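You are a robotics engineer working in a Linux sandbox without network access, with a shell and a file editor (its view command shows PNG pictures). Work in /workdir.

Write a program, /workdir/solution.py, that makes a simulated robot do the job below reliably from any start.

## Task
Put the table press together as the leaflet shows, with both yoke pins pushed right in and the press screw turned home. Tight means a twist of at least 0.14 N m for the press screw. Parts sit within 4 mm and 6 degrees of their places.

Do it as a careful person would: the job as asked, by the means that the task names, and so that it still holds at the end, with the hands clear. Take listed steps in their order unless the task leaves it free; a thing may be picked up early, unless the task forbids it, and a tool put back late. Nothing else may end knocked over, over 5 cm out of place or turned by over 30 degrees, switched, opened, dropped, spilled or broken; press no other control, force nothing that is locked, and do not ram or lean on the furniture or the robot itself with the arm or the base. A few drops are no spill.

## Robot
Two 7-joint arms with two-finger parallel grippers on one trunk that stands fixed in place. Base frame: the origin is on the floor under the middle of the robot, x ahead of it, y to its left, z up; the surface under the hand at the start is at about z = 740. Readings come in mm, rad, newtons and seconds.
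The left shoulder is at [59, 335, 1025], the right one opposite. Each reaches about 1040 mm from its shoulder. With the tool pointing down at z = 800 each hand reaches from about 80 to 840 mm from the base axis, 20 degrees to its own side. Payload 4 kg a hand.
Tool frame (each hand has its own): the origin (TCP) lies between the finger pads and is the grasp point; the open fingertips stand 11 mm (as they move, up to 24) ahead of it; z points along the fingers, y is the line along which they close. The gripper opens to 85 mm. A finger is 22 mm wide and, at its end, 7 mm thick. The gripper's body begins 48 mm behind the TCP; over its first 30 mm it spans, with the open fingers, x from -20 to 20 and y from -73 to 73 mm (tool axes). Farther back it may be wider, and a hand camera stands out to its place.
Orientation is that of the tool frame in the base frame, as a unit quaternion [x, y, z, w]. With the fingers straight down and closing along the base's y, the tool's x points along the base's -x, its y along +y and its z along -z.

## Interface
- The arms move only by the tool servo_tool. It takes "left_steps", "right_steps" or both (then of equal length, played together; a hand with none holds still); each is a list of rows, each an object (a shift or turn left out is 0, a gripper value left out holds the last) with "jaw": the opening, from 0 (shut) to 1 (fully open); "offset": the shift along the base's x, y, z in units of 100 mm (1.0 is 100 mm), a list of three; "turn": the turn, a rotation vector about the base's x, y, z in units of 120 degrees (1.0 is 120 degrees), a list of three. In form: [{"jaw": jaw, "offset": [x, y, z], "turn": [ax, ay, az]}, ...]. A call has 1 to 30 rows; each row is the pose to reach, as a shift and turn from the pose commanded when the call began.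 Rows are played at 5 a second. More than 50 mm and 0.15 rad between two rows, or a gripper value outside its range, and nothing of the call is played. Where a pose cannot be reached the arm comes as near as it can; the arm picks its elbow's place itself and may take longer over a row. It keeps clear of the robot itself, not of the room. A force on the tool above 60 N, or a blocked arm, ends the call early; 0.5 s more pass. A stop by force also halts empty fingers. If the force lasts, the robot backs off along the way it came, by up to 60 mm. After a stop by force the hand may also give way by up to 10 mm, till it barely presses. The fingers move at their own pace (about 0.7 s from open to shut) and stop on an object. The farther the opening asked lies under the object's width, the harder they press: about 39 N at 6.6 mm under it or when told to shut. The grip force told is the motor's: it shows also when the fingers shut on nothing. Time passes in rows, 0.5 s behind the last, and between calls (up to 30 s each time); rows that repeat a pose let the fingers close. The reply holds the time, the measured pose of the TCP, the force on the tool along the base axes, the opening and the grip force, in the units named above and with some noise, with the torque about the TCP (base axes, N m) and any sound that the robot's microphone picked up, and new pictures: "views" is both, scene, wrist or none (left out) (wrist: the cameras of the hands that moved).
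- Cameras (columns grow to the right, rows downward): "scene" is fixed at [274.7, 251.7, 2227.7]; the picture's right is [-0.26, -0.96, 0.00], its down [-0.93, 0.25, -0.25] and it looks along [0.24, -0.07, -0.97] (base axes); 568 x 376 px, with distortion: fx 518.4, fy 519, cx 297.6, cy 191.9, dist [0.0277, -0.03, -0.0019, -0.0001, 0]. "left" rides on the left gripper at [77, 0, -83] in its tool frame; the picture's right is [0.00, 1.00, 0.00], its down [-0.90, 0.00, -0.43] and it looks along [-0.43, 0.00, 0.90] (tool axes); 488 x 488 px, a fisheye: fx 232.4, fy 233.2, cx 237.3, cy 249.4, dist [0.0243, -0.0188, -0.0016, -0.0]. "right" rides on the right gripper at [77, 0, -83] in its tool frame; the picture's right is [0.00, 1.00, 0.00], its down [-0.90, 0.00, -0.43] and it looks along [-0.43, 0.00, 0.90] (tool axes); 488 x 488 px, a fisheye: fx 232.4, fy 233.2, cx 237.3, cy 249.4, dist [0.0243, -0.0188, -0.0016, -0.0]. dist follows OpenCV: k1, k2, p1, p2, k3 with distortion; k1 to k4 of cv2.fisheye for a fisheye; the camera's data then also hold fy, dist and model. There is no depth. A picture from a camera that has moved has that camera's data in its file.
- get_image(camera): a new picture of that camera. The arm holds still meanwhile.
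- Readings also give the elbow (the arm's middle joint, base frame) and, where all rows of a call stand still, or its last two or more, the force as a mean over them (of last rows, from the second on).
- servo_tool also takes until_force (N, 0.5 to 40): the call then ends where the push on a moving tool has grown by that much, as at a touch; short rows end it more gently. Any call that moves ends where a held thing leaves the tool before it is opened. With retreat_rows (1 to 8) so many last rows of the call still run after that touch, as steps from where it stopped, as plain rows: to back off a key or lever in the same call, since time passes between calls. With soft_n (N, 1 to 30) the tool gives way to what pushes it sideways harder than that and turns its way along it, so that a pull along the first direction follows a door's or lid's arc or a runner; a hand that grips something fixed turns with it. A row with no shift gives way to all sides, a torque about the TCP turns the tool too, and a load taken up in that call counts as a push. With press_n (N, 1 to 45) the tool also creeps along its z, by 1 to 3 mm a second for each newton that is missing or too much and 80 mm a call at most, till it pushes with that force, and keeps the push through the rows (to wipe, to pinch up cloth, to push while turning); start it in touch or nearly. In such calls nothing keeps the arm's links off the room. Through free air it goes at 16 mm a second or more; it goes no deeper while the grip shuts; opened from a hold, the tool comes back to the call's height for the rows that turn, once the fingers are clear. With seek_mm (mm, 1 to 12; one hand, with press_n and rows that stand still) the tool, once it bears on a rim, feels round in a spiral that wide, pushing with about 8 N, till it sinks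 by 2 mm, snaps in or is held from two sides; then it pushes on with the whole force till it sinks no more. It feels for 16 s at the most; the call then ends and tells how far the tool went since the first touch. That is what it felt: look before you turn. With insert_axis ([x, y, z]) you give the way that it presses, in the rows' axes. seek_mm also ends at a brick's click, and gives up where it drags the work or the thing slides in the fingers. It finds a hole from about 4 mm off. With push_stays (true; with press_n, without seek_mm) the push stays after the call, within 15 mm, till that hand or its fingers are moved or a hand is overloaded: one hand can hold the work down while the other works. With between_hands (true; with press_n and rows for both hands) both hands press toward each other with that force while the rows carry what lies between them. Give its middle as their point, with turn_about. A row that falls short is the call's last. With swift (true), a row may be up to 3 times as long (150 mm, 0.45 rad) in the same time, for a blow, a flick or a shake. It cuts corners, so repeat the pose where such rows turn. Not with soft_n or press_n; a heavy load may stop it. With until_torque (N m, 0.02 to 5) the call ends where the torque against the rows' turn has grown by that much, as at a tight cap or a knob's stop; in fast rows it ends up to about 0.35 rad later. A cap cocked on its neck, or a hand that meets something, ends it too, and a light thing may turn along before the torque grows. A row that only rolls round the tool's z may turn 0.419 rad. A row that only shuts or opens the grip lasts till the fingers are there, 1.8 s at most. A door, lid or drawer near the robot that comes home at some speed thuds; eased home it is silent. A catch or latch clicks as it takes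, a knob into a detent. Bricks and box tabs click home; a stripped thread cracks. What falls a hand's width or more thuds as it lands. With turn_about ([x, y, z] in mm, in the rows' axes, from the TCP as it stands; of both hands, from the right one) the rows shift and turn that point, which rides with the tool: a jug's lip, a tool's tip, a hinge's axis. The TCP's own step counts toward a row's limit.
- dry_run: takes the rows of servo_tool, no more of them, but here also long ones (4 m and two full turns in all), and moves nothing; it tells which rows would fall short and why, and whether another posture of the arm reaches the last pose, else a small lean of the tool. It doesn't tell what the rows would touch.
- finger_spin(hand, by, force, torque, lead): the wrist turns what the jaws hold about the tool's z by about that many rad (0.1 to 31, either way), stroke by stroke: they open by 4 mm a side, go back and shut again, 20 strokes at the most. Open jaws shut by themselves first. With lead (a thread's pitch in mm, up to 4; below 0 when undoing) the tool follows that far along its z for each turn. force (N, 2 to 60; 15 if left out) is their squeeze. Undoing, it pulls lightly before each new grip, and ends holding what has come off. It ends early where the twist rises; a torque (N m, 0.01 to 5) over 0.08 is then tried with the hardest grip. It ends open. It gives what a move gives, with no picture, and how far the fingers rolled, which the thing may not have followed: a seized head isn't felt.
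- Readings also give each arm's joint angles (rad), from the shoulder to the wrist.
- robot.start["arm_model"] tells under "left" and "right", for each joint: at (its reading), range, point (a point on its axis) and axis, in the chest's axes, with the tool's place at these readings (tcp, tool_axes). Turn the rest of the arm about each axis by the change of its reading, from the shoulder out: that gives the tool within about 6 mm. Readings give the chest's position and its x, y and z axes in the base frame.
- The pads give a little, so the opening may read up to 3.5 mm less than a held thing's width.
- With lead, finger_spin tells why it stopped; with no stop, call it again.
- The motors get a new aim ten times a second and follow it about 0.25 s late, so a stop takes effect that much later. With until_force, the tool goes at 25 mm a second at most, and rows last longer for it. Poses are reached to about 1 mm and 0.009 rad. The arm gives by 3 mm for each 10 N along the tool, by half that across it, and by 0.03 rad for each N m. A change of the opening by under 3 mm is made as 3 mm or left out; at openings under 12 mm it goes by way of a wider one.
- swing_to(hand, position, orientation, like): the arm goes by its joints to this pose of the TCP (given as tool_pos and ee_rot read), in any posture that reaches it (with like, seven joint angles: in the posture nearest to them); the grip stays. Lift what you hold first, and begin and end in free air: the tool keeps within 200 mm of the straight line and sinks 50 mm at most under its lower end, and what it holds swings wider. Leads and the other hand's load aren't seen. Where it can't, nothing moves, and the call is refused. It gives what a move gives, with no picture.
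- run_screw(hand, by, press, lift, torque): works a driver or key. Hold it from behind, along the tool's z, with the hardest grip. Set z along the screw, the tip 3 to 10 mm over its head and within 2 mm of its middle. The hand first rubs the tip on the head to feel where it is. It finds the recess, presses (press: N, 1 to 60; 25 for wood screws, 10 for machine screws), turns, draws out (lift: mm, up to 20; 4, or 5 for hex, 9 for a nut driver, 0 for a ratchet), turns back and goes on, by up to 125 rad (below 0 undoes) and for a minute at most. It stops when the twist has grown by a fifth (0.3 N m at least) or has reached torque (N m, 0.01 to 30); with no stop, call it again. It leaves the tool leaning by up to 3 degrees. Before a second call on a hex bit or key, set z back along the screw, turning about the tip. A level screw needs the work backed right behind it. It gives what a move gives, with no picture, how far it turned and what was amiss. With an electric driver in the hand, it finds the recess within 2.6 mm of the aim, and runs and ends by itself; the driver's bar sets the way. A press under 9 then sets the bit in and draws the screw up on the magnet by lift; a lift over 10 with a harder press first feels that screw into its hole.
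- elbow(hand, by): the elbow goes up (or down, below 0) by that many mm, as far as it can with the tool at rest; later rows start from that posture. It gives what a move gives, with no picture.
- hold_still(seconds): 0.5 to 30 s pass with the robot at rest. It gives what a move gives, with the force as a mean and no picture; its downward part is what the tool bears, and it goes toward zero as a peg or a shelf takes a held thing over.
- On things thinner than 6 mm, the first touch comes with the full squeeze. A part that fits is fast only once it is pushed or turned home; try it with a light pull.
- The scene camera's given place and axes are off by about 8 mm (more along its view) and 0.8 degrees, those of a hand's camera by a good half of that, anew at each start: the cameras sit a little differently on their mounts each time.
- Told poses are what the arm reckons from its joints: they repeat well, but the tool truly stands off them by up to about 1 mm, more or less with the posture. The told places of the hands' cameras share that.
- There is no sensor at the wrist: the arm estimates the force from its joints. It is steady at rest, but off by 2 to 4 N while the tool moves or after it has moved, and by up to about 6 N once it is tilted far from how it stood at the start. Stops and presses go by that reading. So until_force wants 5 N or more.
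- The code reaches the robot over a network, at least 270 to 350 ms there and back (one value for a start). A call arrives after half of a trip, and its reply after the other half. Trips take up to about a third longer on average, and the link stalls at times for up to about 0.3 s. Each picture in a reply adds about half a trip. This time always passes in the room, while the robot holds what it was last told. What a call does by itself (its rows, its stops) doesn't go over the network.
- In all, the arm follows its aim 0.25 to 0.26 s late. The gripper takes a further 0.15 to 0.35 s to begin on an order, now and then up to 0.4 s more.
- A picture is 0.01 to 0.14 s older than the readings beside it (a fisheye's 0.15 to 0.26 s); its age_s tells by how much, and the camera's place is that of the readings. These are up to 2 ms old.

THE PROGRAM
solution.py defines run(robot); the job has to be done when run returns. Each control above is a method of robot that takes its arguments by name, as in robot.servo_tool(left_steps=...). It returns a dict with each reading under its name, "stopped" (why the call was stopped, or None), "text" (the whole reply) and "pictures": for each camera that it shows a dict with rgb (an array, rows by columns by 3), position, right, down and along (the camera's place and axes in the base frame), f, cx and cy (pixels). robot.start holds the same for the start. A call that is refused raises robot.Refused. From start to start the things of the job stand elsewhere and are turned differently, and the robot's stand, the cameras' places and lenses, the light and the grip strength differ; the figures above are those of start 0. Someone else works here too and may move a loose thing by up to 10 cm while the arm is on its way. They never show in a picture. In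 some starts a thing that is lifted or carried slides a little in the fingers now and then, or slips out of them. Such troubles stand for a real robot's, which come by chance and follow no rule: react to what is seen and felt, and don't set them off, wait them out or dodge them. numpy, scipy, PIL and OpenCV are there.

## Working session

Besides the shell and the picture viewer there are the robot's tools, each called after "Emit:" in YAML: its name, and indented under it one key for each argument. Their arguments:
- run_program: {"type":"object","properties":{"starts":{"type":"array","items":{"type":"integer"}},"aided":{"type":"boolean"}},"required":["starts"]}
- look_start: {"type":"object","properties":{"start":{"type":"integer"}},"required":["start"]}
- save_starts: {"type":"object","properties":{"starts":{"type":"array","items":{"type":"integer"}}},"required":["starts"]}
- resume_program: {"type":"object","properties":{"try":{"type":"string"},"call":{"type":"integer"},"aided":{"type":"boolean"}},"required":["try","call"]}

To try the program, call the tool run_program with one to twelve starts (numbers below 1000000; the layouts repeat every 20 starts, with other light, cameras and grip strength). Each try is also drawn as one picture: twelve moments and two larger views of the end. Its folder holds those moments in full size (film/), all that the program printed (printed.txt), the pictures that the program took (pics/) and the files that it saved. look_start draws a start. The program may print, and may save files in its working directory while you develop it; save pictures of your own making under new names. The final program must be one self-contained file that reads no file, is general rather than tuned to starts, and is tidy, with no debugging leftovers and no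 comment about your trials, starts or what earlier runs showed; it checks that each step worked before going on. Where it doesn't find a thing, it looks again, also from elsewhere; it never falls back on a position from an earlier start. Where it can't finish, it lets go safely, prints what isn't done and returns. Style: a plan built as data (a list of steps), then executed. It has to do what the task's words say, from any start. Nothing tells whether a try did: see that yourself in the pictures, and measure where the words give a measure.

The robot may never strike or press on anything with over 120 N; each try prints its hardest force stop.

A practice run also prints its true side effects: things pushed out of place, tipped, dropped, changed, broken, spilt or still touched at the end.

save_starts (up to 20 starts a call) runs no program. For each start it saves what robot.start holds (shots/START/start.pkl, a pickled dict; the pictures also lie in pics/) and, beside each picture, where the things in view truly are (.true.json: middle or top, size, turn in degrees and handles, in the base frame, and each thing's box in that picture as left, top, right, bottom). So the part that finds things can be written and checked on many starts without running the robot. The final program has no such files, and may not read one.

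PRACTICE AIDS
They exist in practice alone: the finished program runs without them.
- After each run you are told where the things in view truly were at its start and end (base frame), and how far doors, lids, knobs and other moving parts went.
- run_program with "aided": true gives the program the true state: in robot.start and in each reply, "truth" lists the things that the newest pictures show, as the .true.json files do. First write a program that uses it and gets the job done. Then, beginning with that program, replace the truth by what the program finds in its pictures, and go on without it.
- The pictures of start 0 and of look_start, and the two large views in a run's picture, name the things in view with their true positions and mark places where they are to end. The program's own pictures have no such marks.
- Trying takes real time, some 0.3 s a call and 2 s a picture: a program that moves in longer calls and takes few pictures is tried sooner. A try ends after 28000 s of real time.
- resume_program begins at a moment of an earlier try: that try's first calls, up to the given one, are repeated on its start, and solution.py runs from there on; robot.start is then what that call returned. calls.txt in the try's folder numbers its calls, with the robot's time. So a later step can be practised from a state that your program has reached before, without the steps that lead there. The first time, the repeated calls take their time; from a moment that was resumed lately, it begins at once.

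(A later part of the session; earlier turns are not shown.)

```bash
cd /workdir && wc runs/018_*/trace.txt && cat runs/018_start42/trace.txt | cut -c1-190 | head -330
```

```text
  149  1823  8679 runs/018_start40/trace.txt
  236  2953 14199 runs/018_start42/trace.txt
  169  2109 10093 runs/018_start43/trace.txt
  316  3891 19166 runs/018_start45/trace.txt
  870 10776 52137 total
STEP find the base 0 call 0
   SWING left 1078 0
STEP look over the table 60 call 23
  found stave [ 579. -129.  846.] [0. 0. 1.]
  found stave [ 537. -134.  846.] [0. 0. 1.]
  found stave [ 496. -140.  846.] [0. 0. 1.]
  found stave [ 454. -145.  846.] [0. 0. 1.]
  found stave [ 412. -150.  846.] [0. 0. 1.]
  found stave [ 371. -155.  846.] [0. 0. 1.]
  found yoke [ 532. -363.  922.] [0. 0. 1.]
     pin 0.69 0.67 [ 405. -271.] 0
     pin 0.66 0.73 [ 405. -226.] 1
     pin 0.37 0.63 [ 365. -227.] -180
     pin 0.32 0.33 [ 415. -424.] -92
  found pin [ 405. -271.  758.] [1.   0.01 0.  ]
  found pin [ 405. -226.  758.] [1.   0.02 0.  ]
     block 0.61 [ 525. -250.] 0.30 [ 428. -366.] 0.50 [ 634. -336.]
  found block [ 525. -250.  740.] [0. 0. 1.]
     screw 0.29/0.67 [ 651. -208.  739.]U 0.28/0.48 [ 503. -256.  745.] 0.29/0.44 [ 430. -231.  746.]
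  found press screw [ 651. -208.  739.] [0. 0. 1.]
  found stave [609. 236. 846.] [0. 0. 1.]
  found stave [568. 246. 846.] [0. 0. 1.]
  found stave [528. 256. 846.] [0. 0. 1.]
  found stave [487. 267. 846.] [0. 0. 1.]
  found stave [446. 277. 846.] [0. 0. 1.]
  found stave [405. 287. 846.] [0. 0. 1.]
  found hoop [386. 472. 759.] [0. 0. 1.]
  found pressing plate [612. 472. 740.] [0. 0. 1.]
STEP stand stave 1 in a slot 104 call 40
JOB stave left 12 cost 29 w 11.0 take [609. 236. 844.] yaw 76 lean [0. 0.] put [440.   6. 883.] yaw 180 lean [-0.  0.]
  pre #17 0.68 27 [-0.5  0.2  0. ] [ 0.   0.  -0.4]
  at [-0.29 -0.17 -0.  ] [-0.6  0.4 -1.8]
  held #18 0.50 9 [ 0.4 -0.1  0. ] [-0.1 -0.4  0. ]
  base #18 1.00 345 [-0.1  0.1 -0.2] [ 0. -0.  0.]
  peck 0 [0. 0.] 8.1 then 21.5/21.6 [-1.   3.   7.3] [-0.36  0.27  0.1 ]
  placed #19 0.82 33 [-0.  -0.2 -0.6] [-0.2  0.   0.5]
STEP stand stave 2 in a slot 137 call 56
JOB stave left 11 cost 28 w 11.0 take [568. 246. 844.] yaw 76 lean [0. 0.] put [504.  70. 883.] yaw 90 lean [0. 0.]
  pre #20 0.78 31 [ 0.1 -0.1  0. ] [ 0.   0.  -0.7]
  at [-0.01  0.38  0.3 ] [-0.9  0.8 -0.3]
  held #21 0.50 9 [ 0.1 -0.  -0.1] [-0.1 -0.3  0. ]
  base #21 1.00 301 [ 0.5  0.1 -0.1] [-0.  -0.1 -0. ]
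  peck 0 [0. 0.] 1.8
  peck 1 [-0.7  -1.21] 8.3 then 21.8/21.6 [1.2 0.1 5.1] [ 0.89  0.73 -0.22]
  placed #22 0.75 30 [0.3 0.1 0.3] [ 0.4  0.1 -0.9]
STEP stand stave 3 in a slot 173 call 75
JOB stave left 10 cost 28 w 11.0 take [528. 256. 844.] yaw 76 lean [0. 0.] put [495.  38. 883.] yaw -120 lean [-0. -0.]
  pre #23 0.82 33 [-0.3  0.2  0. ] [ 0.   0.  -0.2]
  at [-0.34 -0.44  0.3 ] [ 1.3 -0.4 -1.1]
  held #24 0.39 7 [ 0.1 -0.  -0. ] [ 0. -0.  0.]
  base #24 1.00 277 [-0.2 -0.  -0.2] [-0.  0. -0.]
  peck 0 [0. 0.] 8.4 then 21.8/21.6 [-0.6 -1.5  4. ] [-0.34  0.47 -0.2 ]
  placed #25 0.52 17 [ 0.  -0.1 -0.5] [-0.   0.   0.3]
STEP stand stave 4 in a slot 203 call 91
JOB stave left 9 cost 27 w 11.0 take [487. 267. 844.] yaw 76 lean [0. 0.] put [408. 126. 883.] yaw 30 lean [0. 0.]
  pre #26 0.70 28 [-0.8  0.2  0. ] [0.  0.  0.3]
  at [0.11 0.17 0.3 ] [-0.8  1.9 -1.1]
  held #27 0.94 17 [ 0.5  0.1 -0.1] [ 0.  -0.6 -0. ]
  base #27 1.00 278 [ 0.4 -0.3 -0.2] [-0.  0.  0.]
  peck 0 [0. 0.] 7.7 then 21.5/21.6 [ 1.2  0.8 -1. ] [0.94 0.31 0.08]
  placed #28 0.82 33 [ 0.1  0.  -1.8] [ 0.1 -0.1 -0.3]
STEP stand stave 5 in a slot 235 call 107
JOB stave left 8 cost 27 w 11.0 take [446. 277. 844.] yaw 76 lean [0. 0.] put [385. 102. 883.] yaw -120 lean [-0. -0.]
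  pre #29 0.82 33 [-0.2  0.5  0. ] [ 0.   0.  -0.4]
  at [ 0.38 -0.26  0.4 ] [-0.1  1.  -0.6]
  held #30 0.61 11 [-0.1  0.   0. ] [ 0.1  0.2 -0. ]
  base #30 1.00 234 [-0.3 -0.  -0.4] [-0. -0.  0.]
  peck 0 [0. 0.] 7.6 then 21.6/21.6 [-2.1  1.5  7.5] [0.7  0.67 0.  ]
  placed #31 0.73 24 [ 0.   0.2 -0.2] [ 0.3 -0.  -1. ]
STEP stand stave 6 in a slot 267 call 123
JOB stave left 7 cost 26 w 11.0 take [405. 287. 844.] yaw 76 lean [0. 0.] put [376.  70. 883.] yaw 90 lean [0. 0.]
  pre #32 0.70 28 [-0.8  0.3  0. ] [ 0.   0.  -1.2]
  at [-1.43 -0.39  0.4 ] [ 0.  1. -1.]
  held #33 0.81 21 [0.1 0.  0.2] [ 0.   0.6 -0. ]
  base #33 1.00 219 [ 0.4  0.  -0.1] [-0.  -0.  -0.1]
  peck 0 [0. 0.] 1.2
  peck 1 [-0.7  -1.21] 7.4 then 21.5/21.6 [ 0.5 -1.  -1.1] [-0.03  0.84  0.09]
  placed #34 0.62 25 [ 0.1  0.2 -0.5] [ 0.4 -0.  -0.4]
STEP stand stave 7 in a slot 305 call 142
JOB stave right 6 cost 30 w 11.0 take [ 579. -129.  844.] yaw 97 lean [-0.  0.] put [384.  39. 883.] yaw 120 lean [-0.  0.]
   SWING right 1162 0
  pre #35 0.90 36 [ 0.6 -0.5  0. ] [0.  0.  0.4]
  at [ 0.17  0.07 -0.2 ] [-1.7  0.  -0.8]
  held #36 0.36 10 [-2.8 -0.1 -2.4] [-0.  -0.3  0. ]
  base #36 1.00 236 [ 0.4  0.  -0.2] [ 0.  -0.1 -0.1]
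  peck 0 [0. 0.] 8.0 then 21.7/21.6 [-2.6 -3.4  8.5] [-0.14 -0.12 -0.1 ]
  placed #37 0.50 20 [-0.  -0.2 -1.1] [ 0.2 -0.1 -0.3]
STEP stand stave 8 in a slot 351 call 161
JOB stave right 5 cost 29 w 11.0 take [ 537. -134.  844.] yaw 97 lean [-0.  0.] put [472.  15. 883.] yaw -150 lean [-0. -0.]
  pre #38 0.88 35 [ 0.2 -0.5  0. ] [0.  0.  0.6]
  at [0.38 0.37 0.4 ] [-0.9  0.2 -0.6]
  held #39 0.38 6 [ 0.5 -0.2  0. ] [-0.1 -0.4  0.1]
  base #39 0.99 219 [-0.1  0.1 -0.3] [0. 0. 0.]
  peck 0 [0. 0.] 2.0
  peck 1 [-0.7  -1.21] -0.5
  peck 2 [ 0.7  -1.21] -0.4
  peck 3 [1.4 0. ] 0.7
  peck 4 [0.7  1.21] 8.2 then 21.7/21.6 [-5.2 -1.7  5.8] [-0.08  1.05 -0.1 ]
  placed #40 0.47 15 [-0.2 -0.2 -0.6] [ 0.1 -0.1 -0.5]
STEP stand stave 9 in a slot 398 call 189
JOB stave right 4 cost 28 w 11.0 take [ 496. -140.  844.] yaw 97 lean [-0.  0.] put [495. 103. 883.] yaw -60 lean [ 0. -0.]
  pre #41 0.88 35 [-0.3 -0.5  0. ] [ 0.   0.  -0.4]
  at [-0.91  0.26  0.8 ] [-1.8  0.  -0.3]
  held #42 0.68 17 [-0.7  0.1 -0.7] [ 0.   0.1 -0. ]
  base #42 0.98 187 [-0.3 -0.  -0. ] [ 0. -0.  0.]
  peck 0 [0. 0.] 8.3 then 22.3/21.6 [-0.3 -1.8  4.2] [ 0.15 -0.21 -0.7 ]
  placed #43 0.47 19 [-0.1  0.2 -0.6] [-0.4 -0.1  0.9]
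STEP stand stave 10 in a slot 434 call 206
JOB stave right 3 cost 28 w 11.0 take [ 454. -145.  844.] yaw 97 lean [-0.  0.] put [408.  16. 883.] yaw 150 lean [-0.  0.]
  pre #44 0.80 32 [-0.5 -0.2  0. ] [ 0.   0.  -0.4]
  at [-0.02  0.06  0.3 ] [-1.3  0.3 -0.6]
  held #45 0.58 15 [-0.4 -0.2 -0.5] [-0.   0.2  0.1]
  base #45 0.98 176 [ 0.4  0.1 -0. ] [-0.  0. -0.]
  peck 0 [0. 0.] 1.9
  peck 1 [-0.7  -1.21] 8.6 then 22.1/21.6 [ 0.5 -2.7  4.2] [ 0.18  0.43 -0.46]
  placed #46 0.53 17 [-0.1 -0.2 -0.5] [-0.3 -0.1  0.9]
STEP stand stave 11 in a slot 473 call 226
JOB stave right 2 cost 27 w 11.0 take [ 412. -150.  844.] yaw 97 lean [-0.  0.] put [472. 126. 883.] yaw -30 lean [ 0. -0.]
  pre #47 0.82 33 [-0.9  0.1  0. ] [ 0.   0.  -0.1]
  at [-0.15  0.24  0.5 ] [-2.5  0.2 -1.1]
  held #48 0.72 13 [-0.8  0.1 -0.3] [ 0.1  0.2 -0.1]
  base #48 0.99 152 [-0.2 -0.1  0.1] [-0.  0. -0.]
  peck 0 [0. 0.] 8.7 then 22.0/21.6 [-1.8 -0.1  5.4] [ 0.19 -0.09 -0.39]
  placed #49 0.65 26 [-0.   0.  -0.7] [-0.  -0.1  0.7]
STEP stand stave 12 in a slot 508 call 243
JOB stave right 1 cost 27 w 11.0 take [ 371. -155.  844.] yaw 97 lean [-0.  0.] put [440. 135. 883.] yaw -0 lean [ 0. -0.]
  pre #50 0.75 30 [-0.9 -0.4  0. ] [0.  0.  0.5]
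  at [0.16 0.14 0.1 ] [-1.6  1.1 -0.6]
  held #51 0.61 11 [-1.   0.2 -0.3] [ 0.1  0.4 -0.1]
  base #51 0.98 145 [-0.1 -0.4 -0.2] [-0.   0.   0.1]
  peck 0 [0. 0.] 8.1 then 22.0/21.6 [ 0.1 -0.5  4.2] [-0.03  0.38 -0.44]
  placed #52 0.59 19 [-0.3 -0.3 -1.2] [ 0.2 -0.1 -0.9]
STEP put the hoop over the staves 550 call 261
JOB hoop left 1 cost 24 w 19.0 take [445. 506. 774.] yaw 120 lean [-0.  0.] put [440. 139. 904.] yaw 180 lean [-0.  0.]
  pre #53 0.68 90 [-1.  -0.2  0. ] [ 0.  0. -0.]
  at [ 0.04 -0.18 -0.08] [-0.3  0.  -0.5]
  held #54 0.66 67 [-0.2  0.1 -0. ] [ 0.1 -1.7  0. ]
  peck 0 [0. 0.] 8.1 then 14.8/16 [-0.5  1.5 -1.1] [-0.57  1.23  1.51]
  placed #55 0.53 70 [-0.3  0.8 -2.4] [ 0.9 -0.8  0. ]
STEP put the pressing plate inside 583 call 278
JOB pressing plate left 1 cost 26 w 23.0 take [612. 472. 831.] yaw -165 lean [-0. -0.] put [440.  70. 898.] yaw 105 lean [-0.  0.]
  pre #56 0.46 51 [-1.3  0.9  0. ] [ 0.  0. -0.]
  at [ 0.66 -0.55  0.23] [-0.3  0.2 -1.8]
  held #57 0.71 58 [0.4 0.5 0.9] [ 0.2 -1.3  0. ]
  peck 0 [0. 0.] 7.5 then 80.5/81.69999999999993 [ 0.4  1.5 -1.2] [1.46 0.39 1.17]
  placed #58 0.57 55 [ 2.5 -0.2 -1.4] [-0.2 -0.8 -0. ]
STEP stand the yoke in its sockets 618 call 294
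JOB yoke right 1 cost 24 w 22.0 take [ 532. -363.  922.] yaw -171 lean [-0. -0.] put [440.  71. 947.] yaw -90 lean [-0. -0.]
  pre #59 0.93 111 [-0.  -0.3  0. ] [-0.   0.   0.1]
  at [-0.25  0.33 -0.13] [ 1.2 -0.2  1. ]
  held #60 0.91 63 [ 0.1 -0.5 -0.1] [-0.1  0.  -0.1]
  peck 0 [0. 0.] 7.1 then 31.4/31.600000000000023 [-1.5 -2.5  3.8] [-0.81  0.12  0.24]
  placed #61 0.91 109 [-0.2 -0.4 -0.3] [ 0.1 -0.  -0.2]
STEP push pin 1 right in 654 call 311
JOB pin left 2 cost 74 w 16.0 take [ 383. -227.  782.] yaw 1 lean [0. 0.] put [406. 202. 805.] yaw -0 lean [ -0. -40.]
  pre #62 0.65 63 [ 0.   1.1 -0.5] [-0.5  0.   0. ]
  at [-0.87  0.29  0.32] [ 0.   1.  -1.2]
  held #63 0.58 32 [-1.4 -0.1  2.4] [ 0.1 -1.   0. ]
  peck 0 [0. 0.] 2.4
  peck 1 [-0.65 -1.13] 8.0 then 32.7/32.0 [-5.3 -0.2  1.4] [-1.08 -0.19  0.89]
  placed #64 0.72 39 [-0.6 -0.7  0.2] [0.3 0.1 0. ]
STEP push pin 2 right in 707 call 333
JOB pin left 1 cost 57 w 16.0 take [ 383. -271.  782.] yaw 0 lean [0. 0.] put [405. -54. 809.] yaw -0 lean [ 0. 20.]
  pre #65 0.68 66 [ 0.   1.2 -0.4] [-1.5  0.   0. ]
  at [-0.34 -0.15  0.02] [ 0.5  1.2 -0.5]
  held #66 0.29 16 [-1.4  0.   2.2] [-0.  -1.3 -0. ]
  peck 0 [0. 0.] 7.9 then 31.5/32.0 [-7.8  1.4  0.6] [ 0.48  0.15 -0.64]
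  placed #67 0.86 42 [-0.4  0.1  0.7] [ 0.   0.1 -0. ]
STEP put the press screw into the nut 749 call 351
     block 0.21 [ 514. -349.] 0.46 [ 513. -136.] 0.40 [ 639. -340.]
  found block [ 513. -136.  740.] [0. 0. 1.]
     screw 0.37/0.68 [ 652. -208.  738.]U 0.34/0.37 [ 606. -232.  744.]U 0.26/0.43 [ 519. -244.  746.]U
  found press screw [ 652. -208.  738.] [0. 0. 1.]
JOB press screw right 1 cost 27 w 26.0 take [ 652. -208.  815.] yaw -112 lean [-0. -0.] put [ 440.   71. 1002.] yaw -165 lean [-0. -0.]
  pre #71 0.49 46 [-0.9  0.2  0. ] [0.  0.  0.6]
  at [-0.37 -0.4   0.74] [-0.5 -0.5 -2. ]
  held #72 0.42 34 [-0.4 -0.1 -0.1] [ 0.   0.2 -0.2]
  peck 0 [0. 0.] 7.9 then 25.2/22 [-0.4 -0.5 -0.4] [-0.22  0.17 -3.19]
  placed #73 0.63 59 [ 0.4 -0.7 -1.3] [-0.1  0.8  2.9]
STEP turn the press screw home 801 call 374
  stroke 0 26.0 [440.  70. 985.] yaw 15 lean [ 0. -0.] free 0.08 now 0.02 [-1.9  1.   0.6] 1.998 None
  stroke 1 26.0 [440.  70. 984.] yaw 14 lean [1. 0.] free -0.07 now -0.08 [-0.4  2.1  3.6] 1.995 None
  stroke 2 25.6 [439.  71. 983.] yaw -159 lean [0. 0.] free -0.07 now 0.05 [ 0.3 -2.9  5.3] -0.262 None
  stroke 3 25.6 [440.  70. 981.] yaw 21 lean [ 0. -0.] free -0.04 now -0.05 [-0.7 -2.4  2.7] 2.379 None
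  stroke 4 25.6 [438.  71. 982.] yaw -158 lean [-0. -1.] free -0.14 now -0.11 [-1.1 -2.3  2.3] -0.257 None
  stroke 5 25.6 [441.  70. 983.] yaw 142 lean [ 0. -1.] free -0.23 now 0.05 [ 0.4  1.3 -2. ] 0.593 stopped in row 6 (left hand): the torque grew by the amount 
    more [441.  70. 983.] yaw 139 lean [ 0. -1.] 0.01 25.6
    more [441.  70. 983.] yaw 136 lean [ 0. -1.] -0.01 25.6
    more [441.  70. 983.] yaw 133 lean [ 0. -1.] -0.09 25.6
    more [440.  70. 983.] yaw 130 lean [ 0. -0.] -0.06 25.6
    more [440.  70. 983.] yaw 127 lean [ 0. -0.] -0.01 25.6
    more [440.  70. 983.] yaw 124 lean [ 0. -1.] -0.05 25.6
    more [440.  70. 983.] yaw 121 lean [ 0. -1.] 0.00 25.6
    more [440.  70. 983.] yaw 118 lean [ 0. -1.] -0.01 25.6
    more [440.  70. 983.] yaw 115 lean [ 0. -1.] -0.04 25.6
    more [440.  70. 983.] yaw 112 lean [ 0. -0.] -0.08 25.6
    more [440.  70. 983.] yaw 109 lean [ 0. -0.] -0.05 25.6
    more [440.  70. 983.] yaw 106 lean [ 0. -1.] -0.05 25.6
    more [440.  70. 982.] yaw 103 lean [ 0. -1.] -0.12 25.6
    more [440.  70. 982.] yaw 100 lean [ 0. -1.] -0.19 25.6
    more [440.  70. 982.] yaw 97 lean [ 0. -1.] -0.27 25.6
    more [440.  70. 982.] yaw 94 lean [ 0. -1.] -0.28 25.6
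    open -0.24
  stroke 6 25.6 [440.  70. 984.] yaw -38 lean [ 0. -0.] free -0.07 now -0.16 [ 0.9 -0.7  0.1] 3.075 None
  stroke 7 25.6 [440.  70. 984.] yaw -38 lean [ 0. -0.] free -0.11 now 0.00 [-1.1  3.8  3.2] 3.016 None
  stroke 8 26.0 [440.  70. 984.] yaw -38 lean [-0.  0.] free -0.08 now -0.03 [ 2.6 -0.9  2.7] 2.976 None
  stroke 9 25.6 [439.  70. 984.] yaw -38 lean [0. 0.] free -0.12 now -0.13 [-1.   3.   4.7] 2.934 None
  stroke 10 25.6 [440.  70. 986.] yaw 44 lean [0. 0.] free -0.16 now -0.07 [-0.6  0.9 -0.9] 1.648 stopped in row 9 (left hand): the torque grew by the amount 
    more [440.  70. 986.] yaw 41 lean [0. 0.] -0.03 25.6
    more [440.  70. 986.] yaw 38 lean [ 0. -0.] -0.07 25.6
    more [440.  70. 986.] yaw 35 lean [ 0. -0.] -0.12 25.6
    more [440.  70. 986.] yaw 32 lean [ 1. -0.] -0.13 25.6
    more [440.  70. 986.] yaw 29 lean [ 1. -0.] -0.09 25.6
    more [440.  70. 986.] yaw 26 lean [ 0. -0.] -0.05 25.6
    more [440.  70. 986.] yaw 23 lean [ 0. -0.] 0.02 25.6
    more [440.  70. 986.] yaw 20 lean [ 0. -0.] 0.00 25.6
    more [440.  70. 985.] yaw 17 lean [ 1. -0.] -0.03 25.6
    more [440.  70. 985.] yaw 14 lean [ 1. -0.] -0.07 25.6
    more [439.  70. 985.] yaw 11 lean [ 0. -0.] -0.02 25.6
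    more [439.  70. 985.] yaw 8 lean [ 0. -0.] -0.04 25.6
    more [440.  70. 985.] yaw 5 lean [ 0. -0.] 0.00 25.6
    more [440.  70. 985.] yaw 2 lean [ 0. -0.] -0.10 25.6
    more [440.  70. 985.] yaw -1 lean [ 0. -0.] -0.13 25.6
    more [440.  70. 985.] yaw -4 lean [ 0. -0.] -0.13 25.6
    open -0.13
  stroke 11 71.6 [440.  70. 985.] yaw 44 lean [0. 0.] free -0.13 now -0.10 [-1.3 -0.2  4.5] 1.616 None
  stroke 12 26.0 [441.  72. 984.] yaw -136 lean [ 0. -0.] free -0.05 now -0.24 [ 0.3  0.3 -1. ] -0.592 stopped in row 14 (left hand): the torque grew by the amount
    more [441.  72. 984.] yaw -139 lean [ 0. -0.] 0.19 26.0
    more [441.  72. 984.] yaw -141 lean [ 0. -0.] 0.11 26.0
    more [441.  72. 984.] yaw -144 lean [ 0. -0.] 0.21 26.0
    more [441.  72. 984.] yaw -147 lean [ 0. -0.] 0.13 26.0
    more [441.  71. 984.] yaw -150 lean [ 0. -0.] 0.10 25.6
    more [441.  71. 984.] yaw -153 lean [ 0. -0.] 0.24 25.6
    more [441.  71. 984.] yaw -156 lean [ 0. -0.] 0.30 25.6
    open -0.08
END real 1166 cpu 37
```

View /workdir/runs/018_start42/film.png

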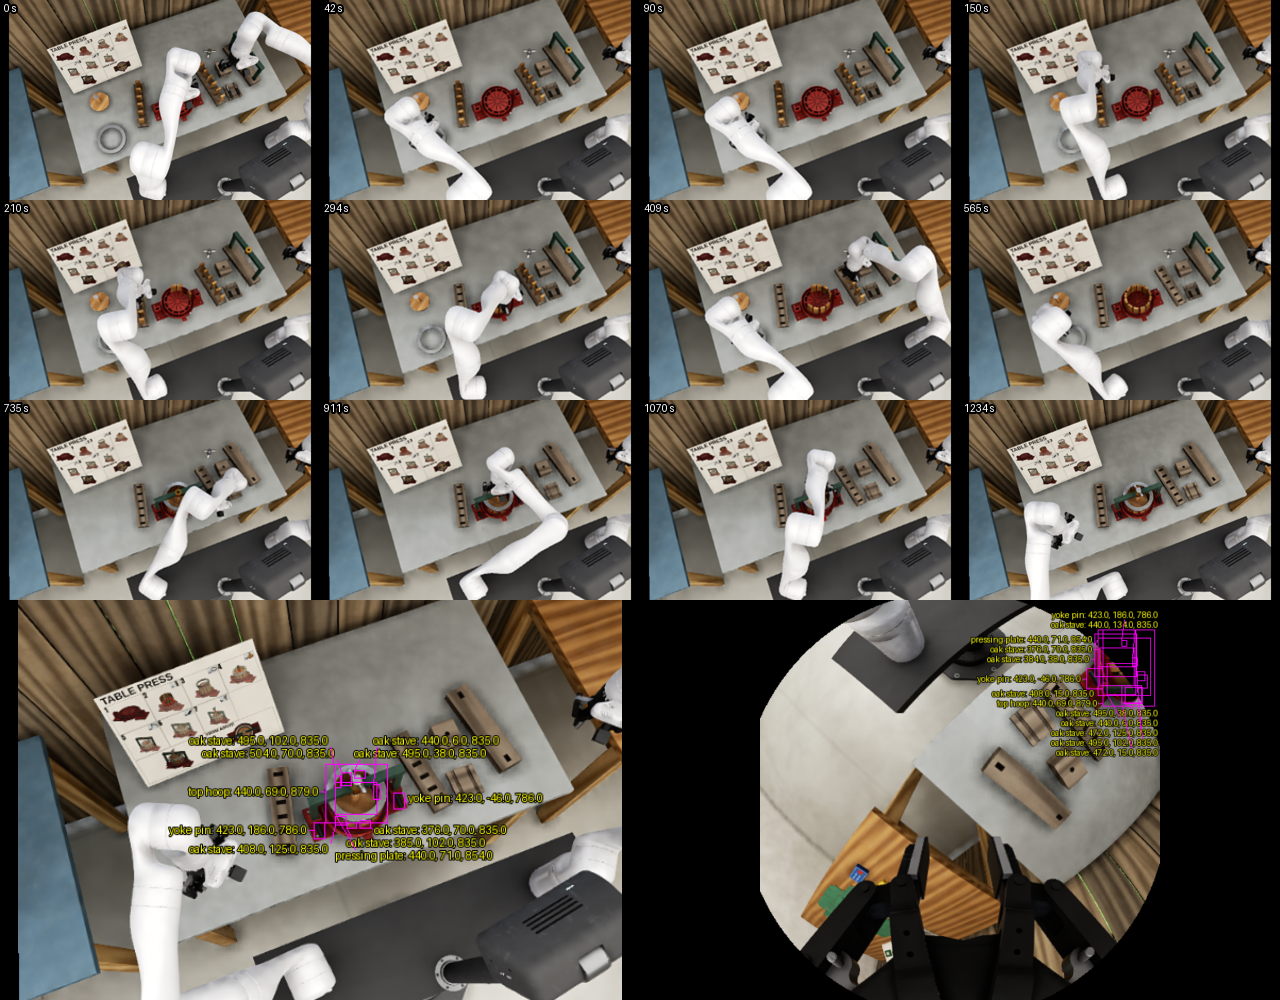

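```bash
cd /workdir && grep -v "found stave" runs/018_start40/trace.txt | cut -c1-220 | awk '/stave 9 in/{f=1} f' ; echo ======; grep -v "found stave" runs/018_start43/trace.txt | cut -c1-220 | awk '/stave 11 in/{f=1} f'
```

```text
STEP stand stave 9 in a slot 368 call 176
JOB stave left 4 cost 31 w 11.0 take [ 504. -103.  844.] yaw 86 lean [0. 0.] put [590. 184. 883.] yaw 180 lean [-0.  0.]
  pre #41 0.97 32 [0.3 0.5 0. ] [ 0.   0.  -0.5]
  at [ 0.22 -0.16  0.8 ] [-0.6 -1.2  0.4]
  held #42 0.83 15 [-0.9  0.1 -0.1] [ 0.1  0.4 -0.1]
  base #42 0.99 174 [ 0.2  0.1 -0.1] [-0.1 -0.   0. ]
  peck 0 [0. 0.] 7.5 then 21.3/21.6 [0.1 0.2 6.2] [-0.33 -0.37  0.27]
  placed #43 0.46 12 [-0.9  0.1 -3.3] [-0.  -0.4 -0.3]
STEP stand stave 10 in a slot 400 call 192
JOB stave right 3 cost 31 w 11.0 take [ 672. -115.  844.] yaw 86 lean [0. 0.] put [527. 119. 883.] yaw -90 lean [-0. -0.]
  pre #44 0.93 37 [ 0.7 -0.3  0. ] [ 0.   0.  -0.2]
  at [-0.18 -0.64  0.3 ] [-1.  -1.2 -0.7]
   SWING right 1176 0
TROUBLE stand stave 10 in a slot it found no way there; nothing moved
  peck 0 [0. 0.] 8.7 then 24.0/24.0 [-0.2  0.6  4.7] [-0.04 -0.27  0.  ]
STEP stand stave 10 in a slot 439 call 210
JOB stave right 3 cost 31 w 11.0 take [ 673. -114.  844.] yaw 86 lean [-0.  0.] put [527. 119. 883.] yaw -90 lean [-0. -0.]
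  pre #45 0.90 36 [ 0.2 -0.6  0. ] [-0.  -0.  -0.1]
  at [ 0.52 -0.29 -0.31] [ 1.2  0.  -1.2]
   SWING right 1176 0
TROUBLE stand stave 10 in a slot it found no way there; nothing moved
  peck 0 [0. 0.] 7.9 then 24.0/24.0 [-0.3 -1.   5.6] [-1.16  0.14  0.01]
STEP stand stave 10 in a slot 465 call 226
JOB stave right 3 cost 34 w 11.0 take [ 673. -115.  845.] yaw 86 lean [-0.  1.] put [559.  64. 883.] yaw 150 lean [-0.  0.]
  pre #46 0.90 36 [ 1.1 -0.7 -0. ] [0.  0.  0.1]
  at [ 0.17 -0.01  0.3 ] [ 0.5  0.2 -0.2]
   SWING right 1176 0
   SHORT right 32 5 None [591. 119. 995.] yaw 150 lean [-0.  0.] [ 0.7   1.11  0.08  0.05 -0.08  1.89 -1.23]
   SWING right 1176 1
   SHORT right 31 5 None [591. 119. 995.] yaw 150 lean [-0.  0.] [ 0.7   1.11  0.14  0.04 -0.13  1.89 -1.22]
   SWING right 1176 2
   SHORT right 32 5 None [591. 119. 995.] yaw 150 lean [-0.  0.] [ 0.7   1.12  0.1   0.04 -0.1   1.9  -1.23]
TROUBLE stand stave 10 in a slot the right hand did not get to [591. 119. 995.]
  peck 0 [0. 0.] 7.9 then 9.5/24.0 [ 0.1 -0.3 -0.3] [ 0.31  0.48 14.5 ]
  peck 1 [-0.75 -1.3 ] 8.4 then 24.4/24.0 [-0.6  0.1  4.5] [ 0.34  0.92 -0.41]
STEP stand stave 10 in a slot 517 call 253
JOB stave right 3 cost 32 w 11.0 take [ 673. -114.  844.] yaw 86 lean [-0.  1.] put [527. 119. 883.] yaw -90 lean [-0. -0.]
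  pre #47 0.97 39 [ 1.1 -0.6 -0. ] [-0.  -0.  -0.1]
  at [ 0.28 -0.25  0.3 ] [ 1.8  0.  -0.8]
   SWING right 1175 0
TROUBLE stand stave 10 in a slot it found no way there; nothing moved
  peck 0 [0. 0.] 8.1 then 24.1/24.0 [-1.7 -1.5  5. ] [-0.6  -0.11 -0.09]
STEP stand stave 10 in a slot 544 call 269
JOB stave right 3 cost 34 w 11.0 take [ 674. -113.  844.] yaw 86 lean [-0.  1.] put [559.  64. 883.] yaw 150 lean [-0.  0.]
  pre #48 1.00 40 [-0.6 -0.4  0. ] [0.  0.  0.4]
  at [0.18 0.74 0.21] [ 0.8  0.4 -1.1]
   SWING right 1176 0
   SHORT right 35 5 None [591. 119. 995.] yaw 150 lean [-0.  0.] [ 0.7   1.11  0.07  0.04 -0.07  1.9  -1.23]
   SWING right 1176 1
   SHORT right 29 5 None [591. 119. 995.] yaw 150 lean [-0.  0.] [ 0.7   1.12  0.08  0.03 -0.08  1.9  -1.23]
   SWING right 1176 2
   SHORT right 36 5 None [591. 119. 995.] yaw 150 lean [-0.  0.] [ 0.7   1.11  0.09  0.04 -0.09  1.9  -1.23]
TROUBLE stand stave 10 in a slot the right hand did not get to [591. 119. 995.]
  peck 0 [0. 0.] 8.6 then 23.7/24.0 [-1.5 -1.4  5.6] [ 0.18 -0.35  0.31]
END real 555 cpu 29
======
STEP stand stave 11 in a slot 424 call 202
JOB stave right 2 cost 45 w 11.0 take [684. -41. 844.] yaw -101 lean [ 2. 10.] put [556. 116. 883.] yaw 150 lean [ 9. -5.]
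  pre #47 0.82 33 [0.6 0.4 0. ] [ 0.   0.  -0.3]
  at [-0.25  0.33  0.81] [-0.7 -1.5  0.8]
   SWING right 1176 0
   SHORT right 71 11 None [587. 172. 995.] yaw 150 lean [ 9. -5.] [ 0.84  1.07  0.08  0.04  0.12  1.78 -1.31]
   SWING right 1176 1
   SHORT right 72 11 None [587. 172. 995.] yaw 150 lean [ 9. -5.] [ 0.84  1.07  0.12  0.04  0.07  1.78 -1.31]
   SWING right 1176 2
   SHORT right 72 11 None [587. 172. 995.] yaw 150 lean [ 9. -5.] [ 0.84  1.07  0.08  0.04  0.11  1.78 -1.31]
TROUBLE stand stave 11 in a slot the right hand did not get to [587. 172. 995.]
  peck 0 [0. 0.] 7.8 then 23.9/24.0 [-1.1 -0.3  6.3] [-0.92 -0.25  0.08]
STEP stand stave 11 in a slot 481 call 226
JOB stave right 2 cost 44 w 11.0 take [684. -40. 844.] yaw -101 lean [2. 9.] put [556. 116. 883.] yaw 150 lean [ 9. -5.]
  pre #48 0.82 33 [ 1.2 -1.1 -0. ] [-0.   0.  -0.2]
  at [-0.33 -0.25 -0.52] [0.3 0.7 1.2]
   SWING right 1177 0
   SHORT right 72 11 None [587. 172. 996.] yaw 150 lean [ 9. -5.] [ 0.84  1.07  0.09  0.04  0.11  1.79 -1.31]
   SWING right 1177 1
   SHORT right 72 12 None [587. 172. 996.] yaw 150 lean [ 9. -5.] [ 0.84  1.07  0.09  0.04  0.1   1.78 -1.31]
   SWING right 1177 2
   SHORT right 71 12 None [587. 172. 996.] yaw 150 lean [ 9. -5.] [ 0.84  1.07  0.13  0.04  0.07  1.78 -1.31]
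TROUBLE stand stave 11 in a slot the right hand did not get to [587. 172. 996.]
  peck 0 [0. 0.] 8.2 then 24.0/24.0 [-0.7 -0.5  2.4] [0.39 0.34 0.02]
STEP stand stave 11 in a slot 530 call 249
JOB stave right 2 cost 47 w 11.0 take [683. -41. 844.] yaw -101 lean [ 2. 10.] put [535. 137. 883.] yaw -60 lean [-5.  9.]
  pre #49 0.75 30 [-1.  -1.4 -0. ] [ 0.   0.  -0.7]
  at [0.72 0.08 0.47] [ 0.9 -0.5  0.4]
   SWING right 1176 0
   SHORT right 81 13 None [590. 170. 995.] yaw -60 lean [-5.  9.] [ 0.67  1.07 -0.38  0.04  0.18  1.77  1.37]
   SWING right 1176 1
   SHORT right 84 13 None [590. 170. 995.] yaw -60 lean [-5.  9.] [ 0.67  1.07 -0.39  0.04  0.2   1.77  1.37]
   SWING right 1176 2
   SHORT right 83 13 None [590. 170. 995.] yaw -60 lean [-5.  9.] [ 0.67  1.07 -0.41  0.04  0.21  1.77  1.36]
TROUBLE stand stave 11 in a slot the right hand did not get to [590. 170. 995.]
  peck 0 [0. 0.] 7.9 then 24.1/24.0 [-0.8 -1.1  8. ] [ 0.4   0.27 -0.1 ]
STEP stand stave 11 in a slot 571 call 272
JOB stave right 2 cost 45 w 11.0 take [682. -40. 844.] yaw -102 lean [ 2. 10.] put [556. 116. 883.] yaw 150 lean [ 9. -5.]
  pre #50 0.75 30 [-0.3 -1.2  0. ] [-0.   0.   0.3]
  at [0.23 0.62 0.48] [-0.7 -0.5  0.2]
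   SWING right 1175 0
   SHORT right 72 11 None [588. 172. 994.] yaw 150 lean [ 9. -5.] [ 0.84  1.07  0.1   0.04  0.09  1.78 -1.31]
   SWING right 1175 1
   SHORT right 69 11 None [588. 172. 994.] yaw 150 lean [ 9. -5.] [ 0.84  1.08  0.12  0.04  0.08  1.78 -1.31]
   SWING right 1175 2
   SHORT right 72 11 None [588. 172. 994.] yaw 150 lean [ 9. -5.] [ 0.84  1.08  0.09  0.04  0.1   1.78 -1.31]
TROUBLE stand stave 11 in a slot the right hand did not get to [588. 172. 994.]
  peck 0 [0. 0.] 7.7 then 23.8/24.0 [-0.9 -1.2  6. ] [-0.6   0.9   0.19]
STEP stand stave 11 in a slot 620 call 295
JOB stave right 2 cost 45 w 11.0 take [682. -39. 845.] yaw -102 lean [ 2. 10.] put [556. 116. 883.] yaw 150 lean [ 9. -5.]
  pre #51 0.70 28 [ 0.  -1.6 -0. ] [ 0.  0. -0.]
  at [ 0.24 -0.6   0.59] [ 0.6 -0.3  2.3]
   SWING right 1176 0
   SHORT right 72 11 None [588. 172. 995.] yaw 150 lean [ 9. -5.] [ 0.84  1.08  0.02  0.03  0.17  1.79 -1.31]
   SWING right 1176 1
   SHORT right 72 12 None [588. 172. 995.] yaw 150 lean [ 9. -5.] [ 0.84  1.06  0.05  0.07  0.13  1.76 -1.31]
   SWING right 1176 2
   SHORT right 71 12 None [588. 172. 995.] yaw 150 lean [ 9. -5.] [ 0.84  1.07  0.08  0.04  0.11  1.78 -1.31]
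TROUBLE stand stave 11 in a slot the right hand did not get to [588. 172. 995.]
  peck 0 [0. 0.] 7.2 then 24.0/24.0 [-2.1 -2.   7.6] [-0.23 -0.3  -0.02]
END real 623 cpu 24
```

```bash
cd /workdir && grep -v "found stave" runs/018_start45/trace.txt | cut -c1-200 | awk '/stave 1 in/{exit} {print}'; grep -v "found stave" runs/018_start45/trace.txt | cut -c1-200 | awk '/put the hoop/{f=1} f' | grep -v "    more"; grep -c peck runs/018_start4*/trace.txt; grep SWING runs/018_start4*/trace.txt
```

```text
STEP find the base 0 call 0
   SWING left 1078 0
STEP look over the table 62 call 23
  found yoke [ 542. -383.  922.] [ 0. -0.  1.]
  found pressing plate [628.  77. 740.] [0. 0. 1.]
     pin 0.76 0.74 [ 405. -236.] -7
     pin 0.73 0.69 [ 398. -280.] -8
     pin 0.36 0.27 [ 652. -465.] 78
     pin 0.34 0.56 [ 618. -195.] 0
  found pin [ 405. -236.  758.] [ 0.99 -0.12  0.  ]
  found pin [ 398. -280.  758.] [ 0.99 -0.15  0.  ]
     block 0.62 [ 583. -254.] 0.34 [ 441. -361.] 0.25 [852.  75.]
  found block [ 583. -254.  740.] [0. 0. 1.]
     screw 0.33/0.65 [ 595. -252.  743.]U 0.28/0.48 [ 351. -278.  746.] 0.25/0.52 [ 379. -225.  746.]
  found press screw [ 448. -283.  744.] [0. 0. 1.]
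  found hoop [553. 439. 759.] [0. 0. 1.]
  found pressing plate [628.  78. 740.] [0. 0. 1.]
STEP put the hoop over the staves 533 call 261
JOB hoop left 1 cost 28 w 19.0 take [484. 439. 774.] yaw 90 lean [0. 0.] put [491.   3. 904.] yaw -180 lean [-0. -0.]
  pre #53 0.67 90 [-1.8  1.   0. ] [ 0.   0.  -0.4]
  at [-0.34 -0.71  0.32] [-2.1 -0.3  0.2]
  held #54 0.67 71 [ 0.5 -0.2 -0.6] [-0.2 -1.3  0. ]
  peck 0 [0. 0.] 7.7 then 14.4/16 [-2.7  1.4  7.2] [-0.5   0.21  1.39]
  placed #55 0.58 78 [-0.9  0.2 -2.6] [-0.5 -1.4  0. ]
STEP put the pressing plate inside 567 call 278
JOB pressing plate left 1 cost 27 w 23.0 take [628.  78. 831.] yaw -165 lean [-0. -0.] put [490.  72. 898.] yaw 105 lean [-0.  0.]
  pre #56 0.13 14 [0.1 2.3 0. ] [0. 0. 0.]
  found pressing plate [676.  24. 740.] [0. 0. 1.]
TROUBLE put the pressing plate inside the pressing plate is not where it was
STEP put the pressing plate inside 587 call 286
JOB pressing plate left 1 cost 29 w 23.0 take [676.  24. 831.] yaw -165 lean [-0. -0.] put [490.  72. 898.] yaw 105 lean [-0.  0.]
  pre #60 0.47 52 [-0.8  0.2  0. ] [0. 0. 0.]
  at [-0.02  0.47  0.43] [-1.9  0.8  1.1]
  held #61 0.76 64 [0.9 0.1 1.2] [ 0.1 -1.4  0. ]
  peck 0 [0. 0.] 8.6 then 80.5/81.69999999999993 [-1.6 -1.7  8.2] [-5.31  0.46  1.32]
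  placed #62 0.68 73 [ 0.8 -0.4 -2.4] [-0.5 -0.8  0. ]
STEP stand the yoke in its sockets 620 call 302
JOB yoke right 1 cost 24 w 22.0 take [ 542. -383.  922.] yaw 176 lean [-0.  0.] put [491.  71. 947.] yaw -90 lean [-0. -0.]
  pre #63 0.83 100 [-0.1 -0.1  0. ] [0. 0. 0.]
  at [-0.37  0.52  0.01] [-0.7  0.5  0.9]
  held #64 0.91 67 [-0.8  1.   0.1] [-0.2 -0.1 -0.3]
  peck 0 [0. 0.] 7.8 then 31.3/31.600000000000023 [-2.1 -1.6  2.6] [ 0.08 -0.04  0.27]
  placed #65 0.93 112 [-0.6 -0.2 -0.2] [ 0.2 -0.3 -0.1]
STEP push pin 1 right in 658 call 319
JOB pin left 2 cost 71 w 16.0 take [ 383. -234.  782.] yaw -7 lean [0. 0.] put [455. 196. 809.] yaw 0 lean [  0. -20.]
  pre #66 0.69 67 [ 0.   0.7 -0.6] [-1.1  0.   0. ]
  at [-0.75 -0.28  0.32] [-2.3  0.5  0.5]
  held #67 0.60 33 [-1.2 -0.1  2.7] [ 0.1 -0.9  0. ]
  peck 0 [0. 0.] 8.1 then 34.0/32.0 [-5.7 -2.3  0.8] [-0.56  0.67  2.17]
  placed #68 0.89 57 [-1.1  0.7  1.1] [-0.2  0.1 -0. ]
STEP push pin 2 right in 707 call 338
JOB pin left 1 cost 61 w 16.0 take [ 376. -277.  782.] yaw -8 lean [0. 0.] put [456. -57. 807.] yaw 0 lean [-0. 30.]
  pre #69 0.70 68 [ 0.  -0.4  0.4] [1. 0. 0.]
  at [0.13 0.4  0.72] [-0.8  0.4 -0.3]
  held #70 0.59 32 [-1.2 -0.3  2. ] [ 0.3 -1.5  0. ]
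  peck 0 [0. 0.] 7.9 then 33.1/32.0 [-4.4  2.1  1.1] [-0.27 -0.17  0.76]
  placed #71 0.79 38 [-0.2 -0.2 -0.4] [-0.  0. -0.]
STEP put the press screw into the nut 749 call 356
     block 0.54 [ 580. -255.] 0.41 [ 412. -255.] 0.32 [ 584. -161.]
  found block [ 580. -255.  740.] [0. 0. 1.]
     screw 0.32/0.37 [ 487. -184.  746.] 0.26/0.41 [ 445. -265.  745.] 0.28/0.36 [ 622. -191.  745.]
  found press screw [ 487. -184.  746.] [ 0.99 -0.03  0.16]
TROUBLE put the press screw into the nut no hand can bring the press screw to its place
STEP put the press screw into the nut 768 call 363
     block 0.43 [ 608. -158.] 0.32 [ 409. -252.] 0.36 [ 506. -150.]
  found block [ 608. -158.  740.] [0. 0. 1.]
     screw 0.40/0.55 [ 595. -252.  743.]U 0.35/0.42 [ 426. -195.  744.]U 0.27/0.34 [ 454. -217.  745.]
  found press screw [ 595. -252.  743.] [0. 0. 1.]
JOB press screw right 1 cost 26 w 26.0 take [ 595. -252.  821.] yaw -173 lean [-0. -0.] put [ 491.   71. 1002.] yaw -165 lean [-0. -0.]
  pre #78 0.53 50 [0.1 0.5 0. ] [ 0.   0.  -0.3]
  at [-0.56  0.21  0.31] [-0.5  0.6  1.4]
  held #79 0.45 37 [ 2.1  0.1 -0.2] [-0.  -1.3  0.4]
  peck 0 [0. 0.] 7.9 then 26.2/22 [-0.7  1.1  0.2] [ 0.18 -0.1  -4.23]
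  placed #80 0.65 61 [0.1 0.8 0.6] [0.3 0.4 3.5]
STEP turn the press screw home 820 call 386
  stroke 0 26.1 [491.  72. 984.] yaw 15 lean [0. 0.] free 0.16 now 0.02 [-2.4  0.5  4.2] 2.178 None
  stroke 1 26.1 [490.  72. 984.] yaw 102 lean [-0. -0.] free -0.11 now 0.06 [-1.  -1.1  1.6] 0.796 stopped in row 8 (left hand): the torque grew by the amount 
    open -0.09
  stroke 2 25.5 [490.  72. 985.] yaw -107 lean [-0.  0.] free -0.05 now 0.04 [-1.5  0.1  0.6] -1.574 stopped in row 3 (left hand): the torque grew by the amount 
    open 0.12
  stroke 3 71.3 [490.  72. 985.] yaw 72 lean [-0. -0.] free 0.03 now -0.07 [-1.9 -2.   3.1] 1.237 None
   STOP servo_tool stopped in row 11 (left hand): the held thing left the tool; the commanded pose is now the measured one
  stroke 4 42.0 [491.  72. 982.] yaw 132 lean [1. 0.] free 0.00 now -0.04 [-0.4  0.8 -0.2] 0.278 stopped in row 11 (left hand): the held thing left the tool;
    open 0.13
  stroke 5 68.7 [490.  72. 984.] yaw -48 lean [-0.  1.] free 0.02 now -0.06 [-1.5  1.2  1.7] 3.065 None
  stroke 6 25.5 [490.  71. 984.] yaw -49 lean [0. 0.] free 0.09 now 0.17 [-0.1 -2.8  2.3] 3.054 None
  stroke 7 25.5 [490.  72. 984.] yaw -49 lean [-0. -0.] free 0.03 now 0.09 [-2.9  1.9  3.7] 3.04 None
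  stroke 8 25.5 [489.  72. 984.] yaw -49 lean [ 0. -0.] free -0.08 now -0.04 [-1.6  0.8  2.7] 3.03 None
  stroke 9 25.5 [491.  71. 984.] yaw -49 lean [-0.  0.] free 0.00 now -0.01 [-2.4  0.6  2. ] 3.028 None
  stroke 10 26.1 [490.  72. 985.] yaw 64 lean [0. 0.] free -0.15 now -0.03 [-2.1 -0.5  0.6] 1.281 stopped in row 7 (left hand): the torque grew by the amount 
    open 0.00
  stroke 11 70.8 [491.  72. 984.] yaw 171 lean [ 0. -0.] free -0.08 now 0.02 [-1.5  0.5 -0.6] -0.396 stopped in row 7 (left hand): the torque grew by the amount 
    open 0.15
  stroke 12 26.1 [491.  70. 986.] yaw 132 lean [0. 0.] free -0.11 now 0.05 [-2.  -0.4  0.7] 0.206 stopped in row 4 (left hand): the torque grew by the amount 
    open 0.05
  stroke 13 26.1 [490.  71. 984.] yaw -48 lean [ 0. -0.] free 0.07 now 0.03 [-0.8 -1.6  3.4] 2.988 None
  stroke 14 25.5 [492.  72. 983.] yaw 4 lean [-0. -0.] free 0.08 now -0.29 [-0.5 -0.1  0.1] 2.206 stopped in row 12 (left hand): the torque grew by the amount
    open 0.04
END real 1415 cpu 41
runs/018_start40/trace.txt:17
runs/018_start42/trace.txt:26
runs/018_start43/trace.txt:15
runs/018_start45/trace.txt:26
runs/018_start40/trace.txt:   SWING left 1078 0
runs/018_start40/trace.txt:   SWING right 1176 0
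runs/018_start40/trace.txt:   SWING right 1176 0
runs/018_start40/trace.txt:   SWING right 1176 0
runs/018_start40/trace.txt:   SWING right 1176 1
runs/018_start40/trace.txt:   SWING right 1176 2
runs/018_start40/trace.txt:   SWING right 1175 0
runs/018_start40/trace.txt:   SWING right 1176 0
runs/018_start40/trace.txt:   SWING right 1176 1
runs/018_start40/trace.txt:   SWING right 1176 2
runs/018_start42/trace.txt:   SWING left 1078 0
runs/018_start42/trace.txt:   SWING right 1162 0
runs/018_start43/trace.txt:   SWING left 1078 0
runs/018_start43/trace.txt:   SWING right 1176 0
runs/018_start43/trace.txt:   SWING right 1176 1
runs/018_start43/trace.txt:   SWING right 1176 2
runs/018_start43/trace.txt:   SWING right 1177 0
runs/018_start43/trace.txt:   SWING right 1177 1
runs/018_start43/trace.txt:   SWING right 1177 2
runs/018_start43/trace.txt:   SWING right 1176 0
runs/018_start43/trace.txt:   SWING right 1176 1
runs/018_start43/trace.txt:   SWING right 1176 2
runs/018_start43/trace.txt:   SWING right 1175 0
runs/018_start43/trace.txt:   SWING right 1175 1
runs/018_start43/trace.txt:   SWING right 1175 2
runs/018_start43/trace.txt:   SWING right 1176 0
runs/018_start43/trace.txt:   SWING right 1176 1
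runs/018_start43/trace.txt:   SWING right 1176 2
runs/018_start45/trace.txt:   SWING left 1078 0
```

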